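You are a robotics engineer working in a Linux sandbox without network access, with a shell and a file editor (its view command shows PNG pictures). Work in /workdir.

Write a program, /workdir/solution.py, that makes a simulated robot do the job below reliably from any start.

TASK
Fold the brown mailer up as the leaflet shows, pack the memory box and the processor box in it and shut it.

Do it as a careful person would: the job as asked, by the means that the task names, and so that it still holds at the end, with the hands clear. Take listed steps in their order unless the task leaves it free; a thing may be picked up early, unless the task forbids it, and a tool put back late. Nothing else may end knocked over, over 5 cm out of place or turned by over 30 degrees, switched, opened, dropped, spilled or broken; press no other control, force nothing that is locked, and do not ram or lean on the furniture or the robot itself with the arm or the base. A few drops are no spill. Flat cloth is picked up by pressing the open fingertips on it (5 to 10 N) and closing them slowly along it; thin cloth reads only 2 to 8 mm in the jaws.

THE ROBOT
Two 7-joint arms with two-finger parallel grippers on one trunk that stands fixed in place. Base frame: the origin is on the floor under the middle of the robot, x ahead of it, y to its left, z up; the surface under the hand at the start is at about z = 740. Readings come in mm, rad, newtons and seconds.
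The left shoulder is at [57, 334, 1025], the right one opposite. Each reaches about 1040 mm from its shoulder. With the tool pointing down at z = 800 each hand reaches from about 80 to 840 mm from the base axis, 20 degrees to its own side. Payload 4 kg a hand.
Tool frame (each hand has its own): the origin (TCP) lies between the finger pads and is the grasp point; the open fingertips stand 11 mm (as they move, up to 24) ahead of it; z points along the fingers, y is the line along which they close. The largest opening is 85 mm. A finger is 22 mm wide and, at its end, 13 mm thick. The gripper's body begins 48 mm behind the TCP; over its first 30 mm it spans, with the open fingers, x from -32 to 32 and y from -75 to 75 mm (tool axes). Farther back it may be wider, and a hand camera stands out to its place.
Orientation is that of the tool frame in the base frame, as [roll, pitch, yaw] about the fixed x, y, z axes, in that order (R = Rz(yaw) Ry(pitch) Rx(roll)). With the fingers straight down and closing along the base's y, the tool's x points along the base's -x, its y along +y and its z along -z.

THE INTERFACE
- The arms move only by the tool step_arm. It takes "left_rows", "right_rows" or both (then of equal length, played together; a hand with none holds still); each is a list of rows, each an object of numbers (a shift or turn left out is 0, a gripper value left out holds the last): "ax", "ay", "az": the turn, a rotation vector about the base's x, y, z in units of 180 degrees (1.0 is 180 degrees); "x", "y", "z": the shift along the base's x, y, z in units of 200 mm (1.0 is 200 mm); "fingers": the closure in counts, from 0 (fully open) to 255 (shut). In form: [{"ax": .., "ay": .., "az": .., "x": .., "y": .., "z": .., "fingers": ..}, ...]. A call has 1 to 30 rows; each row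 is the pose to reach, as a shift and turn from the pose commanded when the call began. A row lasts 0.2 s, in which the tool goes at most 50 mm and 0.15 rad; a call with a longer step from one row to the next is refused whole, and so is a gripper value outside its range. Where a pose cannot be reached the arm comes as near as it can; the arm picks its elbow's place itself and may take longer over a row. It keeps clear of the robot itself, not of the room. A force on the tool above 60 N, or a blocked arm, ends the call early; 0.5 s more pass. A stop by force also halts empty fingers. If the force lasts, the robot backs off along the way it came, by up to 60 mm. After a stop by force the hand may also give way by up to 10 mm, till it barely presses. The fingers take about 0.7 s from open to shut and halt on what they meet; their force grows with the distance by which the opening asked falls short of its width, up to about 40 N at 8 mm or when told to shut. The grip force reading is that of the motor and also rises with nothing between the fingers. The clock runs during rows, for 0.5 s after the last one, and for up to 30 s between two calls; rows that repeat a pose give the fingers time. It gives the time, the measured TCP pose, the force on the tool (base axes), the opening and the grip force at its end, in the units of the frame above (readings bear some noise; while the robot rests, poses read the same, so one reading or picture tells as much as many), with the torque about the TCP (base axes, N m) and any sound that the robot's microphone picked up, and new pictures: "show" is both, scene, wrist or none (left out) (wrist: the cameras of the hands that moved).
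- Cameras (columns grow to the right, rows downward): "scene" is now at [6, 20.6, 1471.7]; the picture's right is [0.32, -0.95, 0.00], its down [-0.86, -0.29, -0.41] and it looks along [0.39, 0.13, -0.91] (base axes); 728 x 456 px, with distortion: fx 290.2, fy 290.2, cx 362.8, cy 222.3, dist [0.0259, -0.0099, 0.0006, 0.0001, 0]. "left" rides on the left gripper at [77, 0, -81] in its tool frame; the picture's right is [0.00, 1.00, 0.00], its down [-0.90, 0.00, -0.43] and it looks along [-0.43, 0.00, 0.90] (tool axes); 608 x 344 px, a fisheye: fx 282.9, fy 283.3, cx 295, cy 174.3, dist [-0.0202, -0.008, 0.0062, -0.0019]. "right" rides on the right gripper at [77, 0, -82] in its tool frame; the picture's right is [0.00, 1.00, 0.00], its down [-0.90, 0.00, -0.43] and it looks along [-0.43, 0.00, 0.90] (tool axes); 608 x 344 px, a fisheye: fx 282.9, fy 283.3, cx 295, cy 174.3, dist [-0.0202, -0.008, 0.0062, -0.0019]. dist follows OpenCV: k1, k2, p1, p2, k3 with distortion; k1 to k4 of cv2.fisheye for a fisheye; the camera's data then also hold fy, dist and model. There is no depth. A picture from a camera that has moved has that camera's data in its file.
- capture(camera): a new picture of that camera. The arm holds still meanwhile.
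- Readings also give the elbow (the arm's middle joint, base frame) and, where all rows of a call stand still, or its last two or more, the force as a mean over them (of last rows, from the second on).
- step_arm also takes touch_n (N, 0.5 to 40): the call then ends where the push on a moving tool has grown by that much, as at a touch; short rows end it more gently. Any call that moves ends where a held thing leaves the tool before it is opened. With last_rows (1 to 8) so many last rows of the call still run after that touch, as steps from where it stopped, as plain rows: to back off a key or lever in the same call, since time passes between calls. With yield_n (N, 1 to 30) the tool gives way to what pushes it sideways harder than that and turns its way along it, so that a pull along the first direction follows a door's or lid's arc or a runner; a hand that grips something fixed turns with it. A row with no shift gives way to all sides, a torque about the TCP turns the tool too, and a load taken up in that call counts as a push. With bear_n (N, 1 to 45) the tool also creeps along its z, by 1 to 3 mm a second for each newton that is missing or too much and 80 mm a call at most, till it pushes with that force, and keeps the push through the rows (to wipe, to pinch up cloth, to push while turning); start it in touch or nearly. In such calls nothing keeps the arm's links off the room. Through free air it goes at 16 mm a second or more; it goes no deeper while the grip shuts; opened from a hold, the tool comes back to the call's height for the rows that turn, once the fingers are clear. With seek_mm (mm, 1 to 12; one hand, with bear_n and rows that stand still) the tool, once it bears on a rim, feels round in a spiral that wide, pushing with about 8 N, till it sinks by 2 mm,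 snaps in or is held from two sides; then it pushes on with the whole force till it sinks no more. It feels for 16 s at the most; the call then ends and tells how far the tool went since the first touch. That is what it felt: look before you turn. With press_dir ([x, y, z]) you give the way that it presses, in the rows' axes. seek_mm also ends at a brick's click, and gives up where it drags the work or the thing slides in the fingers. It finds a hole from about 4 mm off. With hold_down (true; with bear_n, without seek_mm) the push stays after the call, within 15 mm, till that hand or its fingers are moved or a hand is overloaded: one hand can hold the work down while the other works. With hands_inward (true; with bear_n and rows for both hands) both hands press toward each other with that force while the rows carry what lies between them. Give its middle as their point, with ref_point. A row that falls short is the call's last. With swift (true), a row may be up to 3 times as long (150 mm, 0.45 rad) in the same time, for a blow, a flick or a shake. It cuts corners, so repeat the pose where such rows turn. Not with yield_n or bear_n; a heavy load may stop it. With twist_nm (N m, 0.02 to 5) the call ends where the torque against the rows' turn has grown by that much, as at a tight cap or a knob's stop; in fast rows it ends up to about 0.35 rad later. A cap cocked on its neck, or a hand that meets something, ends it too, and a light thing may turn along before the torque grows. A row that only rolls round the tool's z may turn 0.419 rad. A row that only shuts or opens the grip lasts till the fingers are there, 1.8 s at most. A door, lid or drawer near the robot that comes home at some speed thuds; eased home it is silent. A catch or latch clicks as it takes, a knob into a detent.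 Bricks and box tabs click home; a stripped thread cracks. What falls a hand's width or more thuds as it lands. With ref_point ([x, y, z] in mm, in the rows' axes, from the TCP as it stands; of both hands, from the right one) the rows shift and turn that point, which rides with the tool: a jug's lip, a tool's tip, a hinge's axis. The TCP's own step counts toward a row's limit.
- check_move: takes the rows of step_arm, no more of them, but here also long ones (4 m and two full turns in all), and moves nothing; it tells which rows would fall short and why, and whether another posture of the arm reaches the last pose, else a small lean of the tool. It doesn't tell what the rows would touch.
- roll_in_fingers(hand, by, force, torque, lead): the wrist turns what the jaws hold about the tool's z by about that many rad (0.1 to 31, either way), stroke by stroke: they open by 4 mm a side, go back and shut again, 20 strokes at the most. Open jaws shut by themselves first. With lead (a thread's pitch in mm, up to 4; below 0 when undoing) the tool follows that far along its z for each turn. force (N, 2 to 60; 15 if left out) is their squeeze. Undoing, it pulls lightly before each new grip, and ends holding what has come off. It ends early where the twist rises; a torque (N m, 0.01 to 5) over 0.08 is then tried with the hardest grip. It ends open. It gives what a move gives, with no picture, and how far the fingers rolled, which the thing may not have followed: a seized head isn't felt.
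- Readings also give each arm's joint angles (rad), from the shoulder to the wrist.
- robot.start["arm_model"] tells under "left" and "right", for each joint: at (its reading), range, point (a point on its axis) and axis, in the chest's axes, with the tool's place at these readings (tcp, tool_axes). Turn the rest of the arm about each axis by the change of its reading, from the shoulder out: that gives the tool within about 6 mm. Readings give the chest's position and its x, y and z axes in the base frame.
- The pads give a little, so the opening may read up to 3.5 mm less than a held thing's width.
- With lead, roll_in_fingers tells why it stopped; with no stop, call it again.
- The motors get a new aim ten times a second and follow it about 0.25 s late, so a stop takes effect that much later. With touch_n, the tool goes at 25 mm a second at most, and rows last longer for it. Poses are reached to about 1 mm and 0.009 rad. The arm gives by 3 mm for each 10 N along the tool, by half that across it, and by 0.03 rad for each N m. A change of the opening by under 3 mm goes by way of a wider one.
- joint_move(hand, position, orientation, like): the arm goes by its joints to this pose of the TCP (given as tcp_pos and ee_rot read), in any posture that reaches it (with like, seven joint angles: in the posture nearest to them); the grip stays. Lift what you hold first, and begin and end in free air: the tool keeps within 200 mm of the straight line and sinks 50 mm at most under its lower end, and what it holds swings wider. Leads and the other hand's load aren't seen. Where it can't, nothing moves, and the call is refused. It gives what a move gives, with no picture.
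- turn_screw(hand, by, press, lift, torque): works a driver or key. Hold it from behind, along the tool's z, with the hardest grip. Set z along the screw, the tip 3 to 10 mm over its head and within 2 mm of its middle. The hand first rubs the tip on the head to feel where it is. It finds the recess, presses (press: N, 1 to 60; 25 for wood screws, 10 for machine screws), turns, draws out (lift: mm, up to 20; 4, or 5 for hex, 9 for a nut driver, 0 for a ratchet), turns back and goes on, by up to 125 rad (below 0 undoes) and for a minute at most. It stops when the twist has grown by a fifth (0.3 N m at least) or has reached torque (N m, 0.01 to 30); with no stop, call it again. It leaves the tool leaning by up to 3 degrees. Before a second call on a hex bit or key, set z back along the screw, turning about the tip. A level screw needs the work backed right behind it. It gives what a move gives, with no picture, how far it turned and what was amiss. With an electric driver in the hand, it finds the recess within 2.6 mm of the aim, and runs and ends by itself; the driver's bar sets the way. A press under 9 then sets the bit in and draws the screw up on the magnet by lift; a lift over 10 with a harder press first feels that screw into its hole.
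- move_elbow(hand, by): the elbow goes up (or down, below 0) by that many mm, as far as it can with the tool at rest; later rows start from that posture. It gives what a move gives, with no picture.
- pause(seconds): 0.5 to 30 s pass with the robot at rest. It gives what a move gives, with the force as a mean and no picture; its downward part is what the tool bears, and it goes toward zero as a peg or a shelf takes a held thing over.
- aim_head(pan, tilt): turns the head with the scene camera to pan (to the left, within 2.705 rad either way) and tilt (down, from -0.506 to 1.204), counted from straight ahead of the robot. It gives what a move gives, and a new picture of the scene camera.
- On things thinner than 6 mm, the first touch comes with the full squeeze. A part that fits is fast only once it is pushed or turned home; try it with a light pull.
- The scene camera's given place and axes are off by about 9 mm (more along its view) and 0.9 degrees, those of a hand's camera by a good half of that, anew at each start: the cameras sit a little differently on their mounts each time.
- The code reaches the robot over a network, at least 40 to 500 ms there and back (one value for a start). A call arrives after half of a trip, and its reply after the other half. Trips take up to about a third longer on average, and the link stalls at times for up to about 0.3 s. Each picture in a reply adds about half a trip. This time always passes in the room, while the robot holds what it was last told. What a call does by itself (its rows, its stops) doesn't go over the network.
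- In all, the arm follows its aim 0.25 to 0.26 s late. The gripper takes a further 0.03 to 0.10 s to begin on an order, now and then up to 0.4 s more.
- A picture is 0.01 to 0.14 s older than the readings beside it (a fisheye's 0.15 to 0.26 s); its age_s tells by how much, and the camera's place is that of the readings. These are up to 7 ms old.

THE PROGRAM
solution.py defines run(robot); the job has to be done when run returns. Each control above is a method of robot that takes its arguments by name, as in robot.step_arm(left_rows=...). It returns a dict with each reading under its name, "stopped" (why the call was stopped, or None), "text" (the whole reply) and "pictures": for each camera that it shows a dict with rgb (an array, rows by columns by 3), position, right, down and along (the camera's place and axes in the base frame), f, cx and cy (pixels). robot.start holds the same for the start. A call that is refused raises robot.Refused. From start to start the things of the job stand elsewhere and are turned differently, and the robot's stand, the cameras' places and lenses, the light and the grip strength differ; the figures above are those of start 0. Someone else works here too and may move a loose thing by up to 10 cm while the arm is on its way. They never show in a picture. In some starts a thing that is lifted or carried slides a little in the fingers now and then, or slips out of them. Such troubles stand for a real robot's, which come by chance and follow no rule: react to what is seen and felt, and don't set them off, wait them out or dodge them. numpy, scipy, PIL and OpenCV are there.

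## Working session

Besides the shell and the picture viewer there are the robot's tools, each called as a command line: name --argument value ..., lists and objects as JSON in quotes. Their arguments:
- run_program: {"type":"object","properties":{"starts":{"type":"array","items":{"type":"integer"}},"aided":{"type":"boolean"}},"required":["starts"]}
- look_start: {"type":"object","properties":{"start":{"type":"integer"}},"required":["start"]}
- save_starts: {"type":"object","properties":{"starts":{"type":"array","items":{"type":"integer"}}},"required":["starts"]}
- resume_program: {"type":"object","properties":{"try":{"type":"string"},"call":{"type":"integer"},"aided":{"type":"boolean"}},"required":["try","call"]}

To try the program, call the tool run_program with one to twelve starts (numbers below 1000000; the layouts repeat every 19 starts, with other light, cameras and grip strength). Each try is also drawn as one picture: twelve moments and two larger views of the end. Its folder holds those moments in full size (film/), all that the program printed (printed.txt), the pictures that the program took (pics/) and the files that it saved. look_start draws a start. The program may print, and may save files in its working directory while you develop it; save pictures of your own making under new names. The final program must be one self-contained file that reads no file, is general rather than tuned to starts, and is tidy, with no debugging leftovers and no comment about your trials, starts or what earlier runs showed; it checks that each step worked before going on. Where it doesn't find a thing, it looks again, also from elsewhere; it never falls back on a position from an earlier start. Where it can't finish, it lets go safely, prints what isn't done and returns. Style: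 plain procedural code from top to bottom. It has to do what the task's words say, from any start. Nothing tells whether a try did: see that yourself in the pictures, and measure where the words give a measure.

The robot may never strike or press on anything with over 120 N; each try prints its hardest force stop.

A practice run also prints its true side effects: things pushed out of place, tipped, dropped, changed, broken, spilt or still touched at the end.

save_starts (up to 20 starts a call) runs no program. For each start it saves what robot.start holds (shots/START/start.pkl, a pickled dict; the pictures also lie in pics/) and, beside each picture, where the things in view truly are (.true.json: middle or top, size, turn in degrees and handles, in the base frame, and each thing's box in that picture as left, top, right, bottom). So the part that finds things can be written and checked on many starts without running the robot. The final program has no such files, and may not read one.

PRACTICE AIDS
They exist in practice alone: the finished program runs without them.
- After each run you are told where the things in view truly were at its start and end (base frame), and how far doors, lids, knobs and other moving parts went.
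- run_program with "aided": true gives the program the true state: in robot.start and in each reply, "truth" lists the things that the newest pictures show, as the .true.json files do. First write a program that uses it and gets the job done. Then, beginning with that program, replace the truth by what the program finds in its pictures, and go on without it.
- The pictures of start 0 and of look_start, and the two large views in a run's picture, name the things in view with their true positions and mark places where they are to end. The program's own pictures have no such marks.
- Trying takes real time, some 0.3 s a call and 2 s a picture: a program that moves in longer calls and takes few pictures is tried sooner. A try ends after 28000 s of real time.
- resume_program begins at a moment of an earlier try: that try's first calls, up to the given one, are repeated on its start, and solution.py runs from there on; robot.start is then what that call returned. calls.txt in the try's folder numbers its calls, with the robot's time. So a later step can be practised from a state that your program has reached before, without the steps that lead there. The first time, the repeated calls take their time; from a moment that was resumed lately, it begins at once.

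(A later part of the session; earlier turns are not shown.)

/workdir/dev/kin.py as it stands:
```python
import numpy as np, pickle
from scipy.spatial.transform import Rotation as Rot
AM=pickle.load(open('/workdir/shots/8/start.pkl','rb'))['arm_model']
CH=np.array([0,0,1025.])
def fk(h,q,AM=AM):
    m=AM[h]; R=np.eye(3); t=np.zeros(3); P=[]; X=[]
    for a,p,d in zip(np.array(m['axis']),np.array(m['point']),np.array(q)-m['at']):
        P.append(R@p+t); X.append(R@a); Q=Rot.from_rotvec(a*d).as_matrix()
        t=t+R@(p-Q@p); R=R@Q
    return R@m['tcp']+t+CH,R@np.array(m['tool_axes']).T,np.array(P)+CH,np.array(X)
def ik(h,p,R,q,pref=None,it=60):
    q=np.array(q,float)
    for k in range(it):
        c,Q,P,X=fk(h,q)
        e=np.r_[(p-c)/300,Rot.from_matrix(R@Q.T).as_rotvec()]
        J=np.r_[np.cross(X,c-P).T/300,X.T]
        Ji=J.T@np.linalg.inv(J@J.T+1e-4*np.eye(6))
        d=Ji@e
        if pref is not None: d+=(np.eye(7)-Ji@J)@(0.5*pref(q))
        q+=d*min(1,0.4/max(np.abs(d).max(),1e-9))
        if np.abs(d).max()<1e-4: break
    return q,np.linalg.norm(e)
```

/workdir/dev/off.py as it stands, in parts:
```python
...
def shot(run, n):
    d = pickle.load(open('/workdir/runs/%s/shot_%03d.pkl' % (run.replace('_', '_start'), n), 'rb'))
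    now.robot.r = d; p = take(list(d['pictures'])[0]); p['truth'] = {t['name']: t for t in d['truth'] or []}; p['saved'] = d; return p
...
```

```bash
cd /workdir; sed -n 190,232p dev/steps.py
```

```text
    play({h:[(p+D(s*0.25*k,0,-0.8*k-0.02*k*k),R,cnt(44-3.4*k)) for k in list(range(1,13))+[12]*2]}); brief(h); snap(h)
    play({h:[G['cmd'][h]]*5},bear_n=N,hold_down=True,press_dir=[0,0,-1],tag='hold'); brief(h); snap(h)
def scoop3(h):
    s=SIDE[h]; R=T((s*40,0),(-s,0)); V=-6
    Q=lambda u,w,l:((s*u,V,w),T((s*l,-5),(-s,0)),NX)
    sweep(h,[((s*214,0,24),R,PX),((s*212,0,18.5),R,PX)],hold=1)
    pts=[((s*(85.7+78*C(a)),V*a/100,1+78*S(a)),T((s*np.interp(a,[35,85],[40,20]),-a/20),(-s,0)),PX) for a in (13,20,30,40,50,60,70,80,90,100)]
    sweep(h,pts,hold=1); brief(h); snap()
    sweep(h,[Q(63,71,20),Q(57,63,28),Q(56,59,30)],hold=1); brief(h); snap()
def square2(h,lean=80,V=1):
    s=SIDE[h]; R=T((s*lean,0),(-s,0)); OP=(-11,0,21)
    down(h,(s*80,V,60),R,OP,top=90,f=cnt(46))
    rel(h,[0,0,-20],mm=2,touch_n=4,tag='touch'); brief(h); snap(h)
    p=G['cmd'][h][0]-Z*3
    play({h:[(p,R)]*2+[(p+D(s*0.25*k,0,-0.7*k-0.02*k*k),R,cnt(46-3.1*k)) for k in list(range(1,15))+[14]*2]}); brief(h); snap()
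    rel(h,[0,0,50],mm=10,hold=0); snap()
def roll3(h):
    s=SIDE[h]; V=-6
    P=lambda *a:[((s*u,V,w),T((s*l,-5),(-s,0)),CEN) for u,w,l in a]
    Q=lambda *a:[((s*u,V,w),T((s*l,-5),(-s,0)),NX) for u,w,l in a]
    for seq in (Q((52,52,28),(51,45,25)),Q((51,36,15),(53,30,5)),P((51,27,0),(58,27,0),(66,27,0),(72,27,0))):
        r=sweep(h,seq,mm=7); brief(h); snap()
    for w in (18,14,10,5):
        r=sweep(h,P((72,w,0)),mm=3); brief(h); snap()
        if 'click' in r['text'] or force(h)[2]>42: break
    sweep(h,P((70,27,0),(55,40,0),(55,100,0)),mm=15,hold=0); sync(h); snap()
def hold_top(o,N=35):
    s=SIDE[o]; R=T((s*76,0),(-s,0))
    down(o,(s*64,-8,59),R,NX,top=100)
    play({o:[G['cmd'][o]]*7},bear_n=N,hold_down=True,press_dir=[0,0,-1],tag='hold')
def ears_again(h):
    s=SIDE[h]; R=T((s*58,0),(-s,0)); P=lambda *a:[((s*u,v,w),R,CEN) for u,v,w in a]
    sweep(h,P((125,0,45),(122,0,20)),mm=25,hold=0)
    sweep(h,P((75,0,18),(63,-10,18),(62,-24,18),(62,-32,18)),mm=10); brief(h); snap(h)
    sweep(h,P((62,0,18),(62,24,18),(62,32,18)),mm=10); brief(h); snap(h)
    sweep(h,P((62,0,18),(62,0,70),(130,-5,80)),mm=20,hold=0); snap(h)
def ears_again(h):
    s=SIDE[h]; R=T((s*58,0),(-s,0)); P=lambda *a:[((s*u,v,w),R,CEN) for u,v,w in a]
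    sweep(h,P((128,-22,45)),mm=25,hold=0)
    for e in (-1,1):
        sweep(h,P((125,e*23,18),(105,e*23,18)),mm=25,hold=0)
        sweep(h,P((85,e*24,18),(70,e*28,18),(62,e*31.5,18)),mm=10); brief(h); snap(h)
        sweep(h,P((72,e*26,18),(90,e*23,18),(125,e*23,18)),mm=20,hold=0)
```

```bash
cd /workdir; sed -n '/^\[79\]/,/^\[125\]/p' runs/071_start10/log.txt | cut -c1-200
```

```text
[79]  capture TRUE (356,-123,741|-93,0)  taken
## [79] blank 0.94  [ 355.7 -123.9  -92.9] true(356,-123,741|-93,0) 
## STAGE laid_out call 79 time 146.5
[80] 150.6 step_arm R tip[17.6 19.6 14.1] F[ 0.2  0.1 -0.1] g0 
[81] 152.6 step_arm R tip[17.6 20.6  8.5] F[ 3.3  0.4 38.9] g0 
[82] 156.7 step_arm L tip[ -31.2 -122.6    3.9] F[0.1 0.5 0.9] g0 
[83] 158.2 step_arm L tip[ -30.5 -123.3    0.3] F[-0.2 -0.2  0.4] g0 stopped in row 4 (left hand): TOUCH
[84] 160.2 step_arm L tip[ -29.9 -117.3    0.4] F[-1.4 -5.3  3.6] g0 
[85] 161.6 step_arm L tip[ -29.9 -117.3    0.5] F[-2.4 -8.   3.1] g0 
[86] 163.2 step_arm L tip[ -29.9 -116.3    9.5] F[  1.3 -10.8  -0.7] g0 
[87]  capture TRUE (357,-123,741|-93,0) F=10 taken
## [87] arc L[  1.3 -10.8  -0.7] R[ 2.3  1.3 38.5]  (357,-123,741|-93,0) F=10
[88] 165.2 step_arm L tip[ -30.3 -124.     0.4] F[-0.3  0.2  2.3] g0 
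[89] 167.3 step_arm L tip[ -29.7 -116.9    0.4] F[-1.4 -5.7  2.8] g0 
[90] 169.1 step_arm L tip[ -29.5 -112.    23.4] F[ -2.5 -13.2   2.7] g0 
[91]  capture TRUE (357,-123,741|-93,0) F=24 taken
## [91] arc L[ -2.5 -13.2   2.7] R[ 2.4  1.2 38.5]  (357,-123,741|-93,0) F=24
[92] 171.1 step_arm L tip[-29.3 -56.9  29.5] F[ 0.2 -1.  -0.8] g0 
[93]  capture TRUE (359,-123,741|-94,0) F=6 taken
## [93] raised R[ 3.4  1.9 38.5]  (359,-123,741|-94,0) F=6
[94] 173.5 step_arm L tip[ -28.8 -127.9   79.1] F[ 0.6 -0.3  0.2] g0 
[95] 177.9 step_arm L tip[-151.   -15.5  129.3] F[-0.  -1.3  0.2] g0 
[96]  capture TRUE (359,-123,741|-94,0) F=6 taken
[97]  capture TRUE (359,-123,741|-94,0) F=6 taken
## [97] SEEN left 0.94 (358,-124,-94) err(-1,-1,0) F=5/6
[98] 183.0 step_arm L tip[ -28.9 -121.8    4.3] F[ 0.8 -0.5  0. ] g0 
[99] 184.5 step_arm L tip[ -30.5 -123.     0.3] F[-1.1  0.4  0. ] g0 stopped in row 5 (left hand): TOUCH
[100] 186.6 step_arm L tip[ -29.7 -116.9    0.4] F[-1.4 -7.8  1.1] g0 
[101] 188.2 step_arm L tip[ -29.8 -115.1   10.3] F[-0.1 -7.7  0.8] g0 
[102]  capture TRUE (359,-123,741|-94,0) F=16 taken
## [102] arc L[-0.1 -7.7  0.8] R[ 2.3  2.6 38.2]  (359,-123,741|-94,0) F=16
[103] 190.0 step_arm L tip[ -29.3 -122.1    0.1] F[ 0.2  0.2 -0.4] g0 
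[104] 192.1 step_arm L tip[ -29.1 -116.5    0.4] F[-1.9 -6.5  2.1] g0 
[105] 193.9 step_arm L tip[ -29.3 -107.2   24.8] F[  0.8 -10.8   4.8] g0 
[106]  capture TRUE (359,-123,741|-94,0) F=36 taken
## [106] arc L[  0.8 -10.8   4.8] R[ 3.5  1.9 37.4]  (359,-123,741|-94,0) F=36
[107] 195.9 step_arm L tip[-30.1 -58.1  30.1] F[-0.7 -3.1  0.2] g0 
[108]  capture TRUE (359,-123,741|-94,0) F=98 taken
## [108] raised L[-0.7 -3.1  0.2] R[ 3.3  2.2 39. ]  (359,-123,741|-94,0) F=98
[109] 198.1 step_arm L tip[ -29.2 -127.9   78.6] F[-0.6  0.4 -0.3] g0 
[110] 202.6 step_arm L tip[-149.4  -14.7  129.7] F[-0.1 -0.  -0.2] g0 
[111]  capture TRUE (359,-123,741|-94,0) F=49 taken
[112]  capture TRUE (359,-123,741|-94,0) F=49 taken
## [112] SEEN left 0.93 (359,-124,-94) err(-0,-1,0) F=46/49
[113] 205.4 step_arm R tip[18.  18.1 64.8] F[ 0.  -0.3 -0.4] g0 
[114] 208.0 step_arm R tip[150.2 -16.9 129.7] F[0.7 0.1 0.2] g0 
[115]  capture TRUE (359,-123,741|-94,0) F=49 taken
[116]  capture TRUE (359,-123,741|-94,0) F=49 taken
## [116] SEEN right 0.95 (359,-124,-94) err(-0,-1,0)
[117] 211.1 step_arm L tip[-16.7  19.4  12.4] F[0.2 0.4 0.5] g0 
[118] 213.1 step_arm L tip[-16.7  20.1   8.6] F[-9.2 -6.1 39.4] g0 
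[119] 217.1 step_arm R tip[  0.9 273.7   4.4] F[0.7 0.5 0.7] g0 
[120] 218.6 step_arm R tip[  0.6 274.6   1.4] F[ 0.3 -0.2  1.3] g0 stopped in row 4 (right hand): TOUCH
[121] 220.6 step_arm R tip[  1.1 268.6   4. ] F[-0.6  6.2 -0.4] g0 
[122] 222.3 step_arm R tip[  1.3 268.2  13.4] F[-0.3  7.1  0.6] g0 
[123]  capture TRUE (359,-124,741|-94,0) F=49 Lid=3 taken
## [123] arc L[-7.7 -6.  40.4] R[-0.3  7.1  0.6]  (359,-124,741|-94,0) F=49 Lid=3
[124] 224.1 step_arm R tip[  0.9 273.7   1.8] F[ 0.1 -1.   0.7] g0 
[125] 226.1 step_arm R tip[  1.8 268.6   4. ] F[-1.2  6.5  0.7] g0 
```

```bash
cd /workdir; for s in 10 5 6; do grep -E "^## " runs/071_start$s/log.txt | grep -E "over|SEEN|laid|held|rolled|pushed|pressed" | awk -F'[][]' '$2>130' | cut -c1-210 | sed -e 's/  */ /g' -e 's/^## //' -e 's/,741|/|/' | head -34; echo; done
```

```text
[133] SEEN right 0.92 (360,-126,-94) err(1,-1,-0) Tk=49/94
[138] SEEN right 0.95 (360,-125,-94) err(1,-1,0) Tk=48/94
[143] back over L[-5.4 -5.9 40.2] R[-2. 6.7 0.6] (359,-125|-94,0) F=48 B=147 Lid=20 Tk=-76 Lbe=-11
[151] SEEN right 0.92 (359,-126,-94) err(0,-1,-0) B=82/83 Lid=9/20 Tk=-20/-76
[157] SEEN left 0.97 (359,-126,-94) err(-0,-1,-0) Lid=9/20 Tk=-20/-76
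[160] front over L[-3.5 -2.8 9.7] R[ 2.8 1.9 40. ] (359,-125|-94,0) F=149 B=83 Lid=6 Lfe=-12 Lbe=-6 Rfe=-13 Rbe=-6
[165] SEEN left 0.92 (358,-126,-94) err(-1,-1,-0) F=90/90 Tk=-19/-76 Lfe=0/-11 Rfe=0/-11
[168] ear over R[ 3.9 2.1 41. ] (359,-125|-94,0) F=83 Lfe=149 Lbe=-6 Rfe=-11 Rbe=-6
[173] ear over R[ 3.3 1.1 40.6] (359,-125|-94,0) B=83 Lfe=89 Lbe=145 Rfe=-11 Rbe=-6
[179] SEEN left 0.96 (358,-125,-95) err(-1,-0,-1) Tk=-18/-76 Lfe=85/89 Lbe=86/145 Rfe=0/-11
[185] SEEN right 0.83 (358,-126,-94) err(-1,-1,-0) Tk=-18/-76 Rfe=0/-11
[188] ear over L[-6.4 -7. 29.3] (359,-125|-94,0) F=82 B=80 Lid=6 Lfe=89 Lbe=86 Rfe=150 Rbe=-6
[193] ear over L[-5.8 -4.5 30.1] (360,-126|-95,0) F=80 B=82 Lid=6 Lfe=89 Lbe=86 Rfe=89 Rbe=143
[199] SEEN right 0.86 (360,-127,-95) err(-0,-1,0) Tk=-17/-76 Rfe=85/89 Rbe=85/85
[214] SEEN right 0.89 (360,-128,-95) err(-1,-1,0) Tk=-16/-76 Row=2/7 Rwt=0/13 Riw=36/24
[217] laid L[-4.2 -2.9 30.1] (361,-127|-95,0) F=80 B=81 Lid=6 Lfe=89 Lbe=86 Rfe=97 Rbe=98 Row=92 Rwt=18 Riw=78
[221] far held L[-4.9 -4.2 35.6] (361,-127|-95,0) Lid=6 Lfe=89 Lbe=86 Rfe=90 Rbe=90 Row=90 Rwt=16 Riw=82
[223] rolled L[-4.7 -4.3 35.3] (361,-127|-95,0) F=80 B=81 Lfe=89 Lbe=86 Rfe=89 Rbe=89 Row=89 Rwt=14 Riw=123
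[225] pushed L[-3.6 -4.7 34.1] R[-7.8 0.4 -0.8] (361,-127,742|-95,1) F=80 B=81 Lfe=89 Lbe=86 Rfe=90 Rbe=90 Row=90 Rwt=52 Riw=127
[230] pressed False L[-4.1 -4. 34.1] R[-3.9 -5.2 36.6] (361,-127|-95,0) F=82 B=82 Lfe=89 Lbe=86 Rfe=89 Rbe=89 Row=90 Rwt=76 Riw=104
[234] top held False L[-3.5 -3.7 34. ] R[-13.5 8.8 33.4] (361,-128|-95,0) F=84 Lfe=89 Lbe=86 Rfe=111 Rbe=111 Row=61 Rwt=21 Riw=95
[238] SEEN left 0.92 (359,-130,-95) err(-1,-1,0) Tk=-18/-76 Rfe=85/114 Rbe=85/114 Row=73/62 Rwt=90/20 Riw=90/96
[255] SEEN left 0.91 (358,-135,-94) err(-0,-1,-0) Low=1/7 Lwt=0/14 Liw=26/22 Rfe=85/136 Rbe=85/135 Rwt=90/21
[258] laid R[-1.6 -0.5 34.7] (358,-135|-94,0) Lfe=90 Lbe=90 Low=90 Lwt=19 Liw=76 Rfe=135 Rbe=135 Row=65 Rwt=22 Riw=94
[260] rolled R[-1.9 -1.2 34.5] (358,-135|-94,0) F=90 Lfe=89 Lbe=89 Low=87 Lwt=14 Liw=122 Rfe=135 Rbe=135 Row=65 Rwt=22 Riw=94
[262] pushed L[ 5.9 -0.3 0.2] R[-3.1 -1.2 35. ] (358,-135|-94,0) Lfe=90 Lbe=90 Low=91 Lwt=48 Liw=130 Rfe=135 Rbe=135 Row=65 Rwt=23 Riw=93
[266] pressed True L[ 3. -0.8 14.7] R[-3.5 -1.4 35. ] (358,-135|-94,0) F=90 Lfe=89 Lbe=89 Low=90 Lwt=88 Liw=92 Rfe=133 Rbe=133 Row=65 Rwt=23 Riw=93
[270] top held True L[-0.2 2.9 34.9] R[-1.9 -1.4 35.4] (358,-136|-94,0) Lfe=90 Lbe=90 Low=90 Lwt=98 Liw=83 Rfe=131 Rbe=130 Row=65 Rwt=22 Riw=94
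[274] SEEN left 0.91 (357,-136,-94) err(-1,0,-0) Low=88/90 Lwt=92/96 Liw=93/83 Rfe=85/130 Rbe=85/129 Rwt=90/22
[288] SEEN left 0.87 (357,-138,-95) err(-3,-0,-0) Liw=93/84 Rfe=85/126 Rbe=85/125 Rwt=89/24
[308] SEEN left 0.89 (358,-139,-96) err(-2,0,0) Liw=93/84 Rfe=85/114 Rbe=85/111 Rwt=89/26
[329] flap over L[ -5.5 -16.4 0.4] R[ 5.6 18.2 8.7] (355,-133,742|-106,1) F=91 B=91 Lid=25 Tk=-97 Lfe=90 Lbe=90 Low=90 Lwt=95 Liw=84 Riw=78 Rwg=90
[356] lid pressed L[-5.1 0.3 8.9] (330,-199|-82,0) Lid=43 Lfe=89 Lbe=90 Low=90 Lwt=95 Liw=84 Lwg=-33 Rfe=88 Row=32 Rwt=42 Riw=83 Rwg=21

[133] SEEN right 0.92 (412,-129,-90) err(2,-1,-1) Tk=50/102
[138] back over L[-6.6 -4.4 41.1] R[ 3.3 4. -0.1] (410,-129|-90,0) F=48 B=146 Lid=22 Tk=-77 Lbe=-10
[146] SEEN right 0.91 (411,-130,-90) err(1,-1,-0) B=82/81 Lid=7/22 Tk=-16/-77
[152] SEEN left 0.96 (411,-130,-90) err(1,-1,0) Lid=8/22 Tk=-17/-77
[155] front over L[-0.7 -3.9 6.4] R[ 2.2 -3.4 40.1] (410,-129|-90,0) F=148 B=81 Lid=8 Lfe=-12 Rfe=-13
[160] SEEN left 0.92 (411,-130,-90) err(-0,-1,-0) F=90/90 Tk=-18/-77 Lfe=0/-10 Rfe=0/-10
[163] ear over R[ 2.8 -3.4 41. ] (411,-129|-90,0) F=82 Lfe=147 Rfe=-10 Rwt=3
[168] ear over R[ 2.2 -1.7 40.5] (411,-129|-90,0) B=82 Lfe=89 Lbe=145 Rfe=-9 Rwt=3
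[174] SEEN left 0.96 (411,-129,-90) err(0,-0,-0) Tk=-19/-77 Lfe=85/87 Lbe=86/86 Rfe=0/-9
[180] SEEN right 0.79 (411,-130,-90) err(-1,-1,-0) Tk=-18/-77 Rfe=0/-9
[183] ear over L[-7.3 -5.5 30.4] (412,-130|-90,0) F=81 B=79 Lid=8 Lfe=87 Lbe=86 Rfe=147
[188] ear over L[-6.3 -4.5 29.2] (412,-130|-90,0) F=80 B=80 Lid=7 Lfe=87 Lbe=86 Rfe=87 Rbe=145
[194] SEEN right 0.84 (413,-132,-90) err(0,-1,-0) Tk=-18/-77 Rfe=85/87 Rbe=85/86
[209] SEEN right 0.75 (414,-132,-90) err(1,-1,-0) Tk=-18/-77 Row=8/6 Rwt=0/13 Riw=86/26
[212] laid L[-5.8 -2.8 29.8] (414,-132|-90,0) F=80 B=78 Lid=7 Lfe=86 Lbe=86 Rfe=102 Rbe=100 Row=92 Rwt=18 Riw=80
[216] far held L[-5.8 -6.3 36. ] (414,-132|-90,0) F=80 Lfe=86 Lbe=86 Rfe=93 Rbe=93 Row=91 Rwt=15 Riw=83
[218] rolled L[-5.7 -5.6 34.9] (414,-132|-90,0) F=80 B=78 Lfe=86 Lbe=86 Rfe=89 Rbe=89 Row=89 Rwt=13 Riw=122
[220] pushed L[-0.3 -3.1 33.9] R[-10.8 -0.2 0. ] (414,-135,742|-91,1) F=80 B=79 Lfe=86 Lbe=86 Rfe=90 Rbe=90 Row=90 Rwt=44 Riw=128
[225] pressed False L[ 0.3 -3.6 35. ] R[-1.7 -6.2 36.2] (414,-135|-91,0) F=81 B=81 Lfe=86 Lbe=86 Rfe=90 Rbe=90 Row=90 Rwt=69 Riw=108
[229] top held False L[ 0.4 -3.7 33.6] R[-11.3 7.7 32.4] (414,-135|-91,0) F=83 Lfe=86 Lbe=86 Rfe=108 Rbe=109 Row=59 Rwt=21 Riw=95
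[233] SEEN left 0.91 (414,-137,-91) err(0,-1,-1) Tk=-18/-77 Rfe=85/114 Rbe=85/114 Row=61/61 Rwt=90/20 Riw=90/96
[249] SEEN left 0.92 (413,-150,-91) err(0,-1,-1) Low=0/6 Lwt=0/13 Liw=24/18 Rfe=85/159 Rbe=85/159 Rwt=90/26
[252] laid R[ 5.8 -0. 32.6] (414,-155|-90,0) F=91 Lfe=89 Lbe=89 Low=90 Lwt=64 Liw=27 Lwg=115 Rfe=155 Rbe=153 Row=67 Rwt=28 Riw=88
[254] rolled R[ 3.7 1.2 33. ] (414,-155|-90,0) F=91 Lfe=89 Lbe=89 Low=89 Lwt=100 Liw=39 Lwg=135 Rfe=155 Rbe=153 Row=68 Rwt=29 Riw=87
[256] pushed L[12.7 -0.4 0.3] R[-6.1 0.5 35.7] (413,-149|-91,0) F=91 Lfe=89 Lbe=89 Low=89 Lwt=98 Liw=67 Lwg=122 Rfe=153 Rbe=152 Row=67 Rwt=32 Riw=83
[261] pressed False L[12.8 -1.4 11.6] R[-4.1 -0.6 35.5] (413,-149|-91,0) F=91 B=90 Lfe=89 Lbe=89 Low=89 Lwt=96 Liw=69 Rfe=146 Rbe=146 Row=67 Rwt=31 Riw=85
[265] top held False L[-0.2 2.1 35.3] R[-4.2 1.4 35.2] (412,-149|-90,0) F=91 Lfe=96 Lbe=95 Low=56 Lwt=25 Liw=92 Lwg=84 Rfe=137 Rbe=138 Row=67 Rwt=27 Riw=89
[269] SEEN left 0.77 (412,-151,-90) err(0,-1,-0) Lid=-2/-10 Lfe=84/96 Lbe=87/95 Low=51/56 Lwt=26/54 Liw=88/59 Lwg=0/84 Rfe=85/134 Rbe=85/136 Rwt=90/26
[280] SEEN left 0.79 (412,-151,-91) err(-0,-1,-1) Lid=-2/-10 Lbe=87/95 Lwt=27/54 Liw=88/59 Lwg=0/84 Rfe=85/125 Rbe=85/129 Rwt=89/26
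[298] SEEN left 0.79 (412,-151,-91) err(-0,-0,-1) Lid=-2/-10 Lbe=87/95 Lwt=28/61 Liw=89/56 Lwg=0/59 Rfe=85/114 Rbe=85/119 Rwt=89/26
[319] flap over L[-0.2 -2. 2.5] R[0.7 0.9 4.3] (415,-150|-92,0) F=90 B=88 Lid=-3 Tk=100 Lfe=87 Lbe=86 Low=40 Liw=47 Rbe=92 Riw=71 Rwg=89

[131] SEEN right 0.94 (330,-125,-94) err(1,-0,-1) Tk=50/98
[136] back over L[-3.5 -2.3 41.3] R[-0.8 6.1 -0.5] (328,-125|-94,0) F=51 B=147 Lid=18 Tk=-75 Lbe=-12
[144] SEEN right 0.89 (329,-126,-95) err(1,-0,-1) B=83/83 Lid=4/18 Tk=-12/-75
[150] SEEN left 0.95 (328,-127,-94) err(0,-1,-0) Lid=6/18 Tk=-17/-75
[153] front over L[-0.2 -4.6 9.3] R[ 2.8 1.5 38.9] (328,-126|-94,0) F=150 B=83 Lid=5 Lfe=-16 Lbe=-7 Rfe=-17 Rbe=-7
[158] SEEN left 0.89 (328,-126,-95) err(0,-0,-1) F=91/91 Tk=-18/-75 Lfe=0/-13 Rfe=0/-13
[161] ear over R[ 2.8 1.3 37.8] (328,-126|-95,0) F=84 Lfe=146 Lbe=-7 Rfe=-13 Rbe=-7
[166] ear over R[ 2.6 0.8 39.3] (328,-125|-95,0) B=81 Lfe=89 Lbe=146 Rfe=-13 Rbe=-7
[172] SEEN left 0.92 (328,-126,-95) err(0,-1,0) Tk=-18/-75 Lfe=85/87 Lbe=86/87 Rfe=0/-13
[178] SEEN right 0.80 (329,-126,-95) err(1,-0,0) Tk=-16/-75 Rfe=0/-13
[181] ear over L[-6.3 -4.7 29.7] (329,-126|-95,0) F=83 B=79 Lid=5 Lfe=87 Lbe=87 Rfe=148 Rbe=-7
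[186] ear over L[-5.1 -3.3 28.7] (329,-127|-95,0) F=82 B=81 Lid=5 Lfe=87 Lbe=87 Rfe=88 Rbe=145
[192] SEEN right 0.86 (330,-128,-95) err(1,-1,0) Tk=-14/-75 Rfe=85/88 Rbe=85/86
[209] SEEN right 0.82 (332,-123,-95) err(1,-1,0) Tk=-14/-75 Row=-2/4 Rwt=0/12 Riw=74/26
```

```bash
cd /workdir; grep -h "left the" runs/071_*/log.txt | cut -c1-330 | head -3; grep -hE "lick" runs/071_*/log.txt | cut -c1-300 | head -3; sed -n '/^\[275\]/,/^\[300\]/p' runs/071_start10/log.txt | cut -c1-170
```

```text
[358] 673.3 step_arm L tip[  0.2 -29.5  98.1] F[-0.7  0.4 -0.5] g41 stopped in row 4 (left hand): the held thing left the tool; the commanded pose is now the measured one
[340] 658.8 step_arm L tip[-13.8  -9.5 115.5] F[-1.4 -2.1  5. ] g43 stopped in row 7 (left hand): the held thing left the tool; the commanded pose is now the measured one
[265] 510.8 step_arm L tip[-69.5  -4.4  19.3] F[ 3.  -0.8 14.7] g0 heard: click
[275] 528.4 step_arm L tip[-251.2  -19.6  105.4] F[0.  0.9 0.9] g0 
[276]  capture TRUE (358,-136,741|-94,0) F=90 B=90 Lid=6 Tk=-17 Lwt=96 Liw=84 Rfe=130 Rbe=128 Row=66 Rwt=22 Riw=93 taken
## [276] box memory box [ 362. -111.   92.] 0.61 true(326,172,748|44,0) R[-3.4 -0.9 34.7] 
[277] 531.4 step_arm L tip[-65.5   2.7 110.7] F[-11.9  -1.3   9.8] g68 
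[278]  capture TRUE (360,-137,742|-95,1) F=90 B=90 Tk=-23 Lwt=96 Rfe=130 Rbe=129 Row=66 Rwt=19 Riw=97 taken
## [278] box memory box [348.5 -57.  174. ] 0.34 true(326,172,748|44,0) L[-11.9  -1.3   9.8] R[-0.3 -1.5 33.9] 
[279]  capture TRUE (360,-137,742|-95,1) F=90 B=90 Lid=3 Tk=-23 Lwt=96 Rfe=130 Rbe=129 Row=66 Rwt=19 Riw=97 taken
## [279] box memory box [323. 168.  46.] 0.55 true(326,172,748|44,0) L[-11.9  -1.3   9.8] R[-0.3 -1.5 33.9] 
[280] 535.3 step_arm L tip[-328.5  -32.7  104.4] F[-0.   0.5 -0.7] g66 
[281]  capture TRUE (360,-137,741|-95,0) F=90 B=90 Lid=5 Tk=-25 Rfe=130 Rbe=128 Row=66 Rwt=24 Riw=92 taken
## [281] box memory box [326. 171.  44.] 0.74 true(326,172,748|44,0) R[-1.5 -1.9 35.1] 
[282] 537.7 step_arm L tip[-303.4  -55.1   24.5] F[0.4 0.7 0.4] g66 
[283] 539.5 step_arm L tip[-304.2  -53.     8.5] F[-0.4  0.4 -0.2] g66 
[284] 541.2 step_arm L tip[-303.8  -53.8    8.9] F[-0.3 -0.  -0.4] g44 
## [284] gripped 44.0 R[-3.4  0.9 33.9] 
[285] 542.7 step_arm L tip[-303.9  -54.8   46.3] F[0.2 1.  0. ] g44 
[286] 545.7 step_arm L tip[-249.9  -19.8  104.3] F[-0.7  0.1 -0.8] g44 
[287]  capture TRUE (360,-138,741|-95,0) F=90 B=90 Lid=5 Tk=-25 Lwt=96 Liw=84 Rfe=126 Rbe=125 Row=66 Rwt=24 Riw=91 taken
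[288]  capture TRUE (360,-138,741|-95,0) F=90 B=90 Lid=5 Tk=-25 Lwt=96 Liw=84 Rfe=126 Rbe=125 Row=66 Rwt=24 Riw=91 taken
## [288] SEEN left 0.87 (357,-138,-95) err(-3,-0,-0) Liw=93/84 Rfe=85/126 Rbe=85/125 Rwt=89/24
[289] 549.1 step_arm L tip[-10.  -21.1  78.9] F[-0.3  0.4  0.3] g44 
[290] 552.5 step_arm L tip[-9.7 -7.2 26.3] F[ 0.1 -2.6 -1.5] g44 stopped in row 14 (left hand): TOUCH
[291]  capture TRUE (360,-138,741|-95,0) F=90 B=90 Lfe=90 Low=90 Lwt=96 Liw=84 Rfe=124 Rbe=121 Row=66 Rwt=25 Riw=91 taken
## [291] lowered [-9.7 -7.2 26.3] L[ 0.1 -2.6 -1.5] R[-2.6 -0.7 33.4]  (360,-138,741|-95,0) F=90 B=90 Lfe=90 Low=90 Lwt=96 Liw=84 Rfe=124 Rbe=121 Row=66 Rwt=25 Riw=91
[292] 553.7 step_arm L tip[-9.5 -6.6 27. ] F[-0.1 -3.1 -2.3] g50 
[293] 556.0 step_arm L tip[ -9.5 -22.1 102. ] F[ 0.3 -0.3  0.6] g51 
[294] 557.6 step_arm L tip[-73.8 -14.4 111.5] F[-0.3  0.6  0.4] g85 
[295]  capture TRUE (360,-138,741|-96,0) F=90 B=90 Lwt=95 Liw=84 Rfe=121 Rbe=118 Row=66 Rwt=25 Riw=91 taken
## [295] inside memory box 2610.6328 R[-2.4  0.3 33.6] 
[296] 559.4 step_arm L tip[-251.2  -17.   103. ] F[ 0.  -0.3  0. ] g85 
[297]  capture TRUE (360,-138,741|-96,0) F=90 B=90 Tk=-25 Lfe=90 Lwt=95 Liw=84 Rfe=120 Rbe=117 Row=66 Rwt=25 Riw=91 taken
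## [297] box processor box [710. 444.  80.] 0.07 true(565,189,748|162,0) R[-0.8  0.  34.5] 
[298] 563.7 joint_move L tip[-563.7  -71.3  235.9] F[ 1.1  0.2 -0.2] g85 
[299]  capture TRUE (360,-139,741|-96,0) F=90 B=90 Tk=-25 Lwt=95 Liw=84 Rfe=119 Rbe=116 Row=66 Rwt=25 Riw=91 taken
## [299] box processor box [566. 189.  72.] 0.60 true(565,189,748|162,0) R[-3.2 -0.1 33.7] 
[300] 567.1 step_arm L tip[-379.9  184.1  106.1] F[0.1 0.  0.8] g76 
```

```bash
cd /workdir; cat dev/off.py | head -60; cat > tmp/o.py <<'E'
import sys; sys.path.insert(0,'/workdir/dev')
from off import *
ims=[]
for run,n in (('071_10',276),('071_10',287),('071_10',295),('071_10',315)):
    try:
        p=shot(run,n)
    except Exception as e:
        print(e); continue
    im=p['rgb'].copy(); o=im.copy(); o[p['orange']>0]=(0,255,0); o[p['purple']>0]=(0,255,255)
    if im.shape[1]>700: im=im[60:404,60:668]; o=o[60:404,60:668]
    ims.append(np.hstack([im,o]))
cv2.imwrite('/workdir/tmp/a.png',np.vstack(ims)[:,:,::-1])
E
python3 tmp/o.py; ls runs/071_start10/shot_3[01]*
```

```text
"""offline harness: loads src modules and replays saved pictures"""
import glob, pickle, sys, json, os, time
import numpy as np
np.set_printoptions(precision=1, suppress=True, linewidth=200)
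exec(''.join(open(f).read() for f in sorted(glob.glob('/workdir/src/[0-9]_*.py'))))
SHORT = {'front': 'front wall', 'back': 'back wall', 'lid': 'lid', 'flap': 'tuck flap'}
for h in HANDS:
    for k, v in {'front ear': 'front ear', 'back ear': 'back ear', 'outer': 'outer wall', 'top': 'wall top', 'inner': 'inner wall', 'wing': 'lid wing'}.items(): SHORT[h + ' ' + k] = h + ' ' + v
def mark(*a): VERBOSE and print(*a)
def seen(*a): VERBOSE and print(*a[:2])
def true_box(n): return ''
VERBOSE=False
def reset():
    now.table = 740.; now.mounts = {c: np.zeros(6) for c in MOUNT_SPREAD}; now.angles = dict.fromkeys(CREASES, 0.); now.place = vec(0, 0, 0)
class Fake:
    def capture(self, camera): return self.r if isinstance(self.r, dict) else self.r.pop(0)
    def aim_head(self, **k): pass
now.robot = Fake()
def shot(run, n):
    d = pickle.load(open('/workdir/runs/%s/shot_%03d.pkl' % (run.replace('_', '_start'), n), 'rb'))
    now.robot.r = d; p = take(list(d['pictures'])[0]); p['truth'] = {t['name']: t for t in d['truth'] or []}; p['saved'] = d; return p
def startshot(s, c='scene'):
    d = pickle.load(open('/workdir/shots/%d/start.pkl' % s, 'rb')); now.robot.r = d; p = take(c); T = {}
    for f in glob.glob(f'/workdir/shots/{s}/pics/*.true.json'):
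        d = json.load(open(f)); T.update({t['name']: t for t in (d if isinstance(d, list) else d.get('things', d))})
    p['truth'] = T; return p
def tplace(p): m = p['truth']['brown mailer']; return vec(*m['centre'][:2], m['yaw'])
def tangles(p): return {k: p['truth']['brown mailer ' + v]['now'] for k, v in SHORT.items() if 'brown mailer ' + v in p['truth']}
def draw(p, k=1, sure=False):
    im = p['rgb'].copy() if not sure else np.uint8(np.dstack([p['sure'] * 100 + 120 + 35 * p['orange'], p['sure'] * 100 + 120 - 100 * p['purple'], p['sure'] * 100 + 120 - 120 * p['orange']]))
    im = cv2.resize(im, None, fx=k, fy=k, interpolation=cv2.INTER_CUBIC)
    for q in project(p, model(now.place, now.angles)[0]): cv2.circle(im, tuple(np.int32((q + .5) * k - .5 + .5)), 0, (0, 255, 255))
    for q in edges_in(p, 3)[2]: cv2.circle(im, tuple(np.int32((q + .5) * k - .5 + .5)), 0, (255, 0, 0))
    return im
def show(ims, cols=2):
    h = max(i.shape[0] for i in ims); w = max(i.shape[1] for i in ims); M = np.zeros((h * ((len(ims) + cols - 1) // cols), w * min(cols, len(ims)), 3), np.uint8)
    for k, i in enumerate(ims): M[k // cols * h:k // cols * h + i.shape[0], k % cols * w:k % cols * w + i.shape[1]] = i
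    cv2.imwrite('/workdir/tmp/a.png', M[:, :, ::-1])
'types.SimpleNamespace' object has no attribute 'table'
'types.SimpleNamespace' object has no attribute 'table'
'types.SimpleNamespace' object has no attribute 'table'
'types.SimpleNamespace' object has no attribute 'table'
runs/071_start10/shot_301.pkl
runs/071_start10/shot_307.pkl
runs/071_start10/shot_308.pkl
runs/071_start10/shot_311.pkl
runs/071_start10/shot_315.pkl
runs/071_start10/shot_318.pklTraceback (most recent call last):
  File "/workdir/tmp/o.py", line 12, in <module>
    cv2.imwrite('/workdir/tmp/a.png',np.vstack(ims)[:,:,::-1])
                                     ~~~~~~~~~^^^^^
    return _nx.concatenate(arrs, 0, dtype=dtype, casting=casting)
           ~~~~~~~~~~~~~~~^^^^^^^^^^^^^^^^^^^^^^^^^^^^^^^^^^^^^^^
ValueError: need at least one array to concatenate
```

```bash
cd /workdir; sed -i 's/^ims=\[\]/reset(); ims=[]/' tmp/o.py; python3 tmp/o.py
```

```text
(no output)
```

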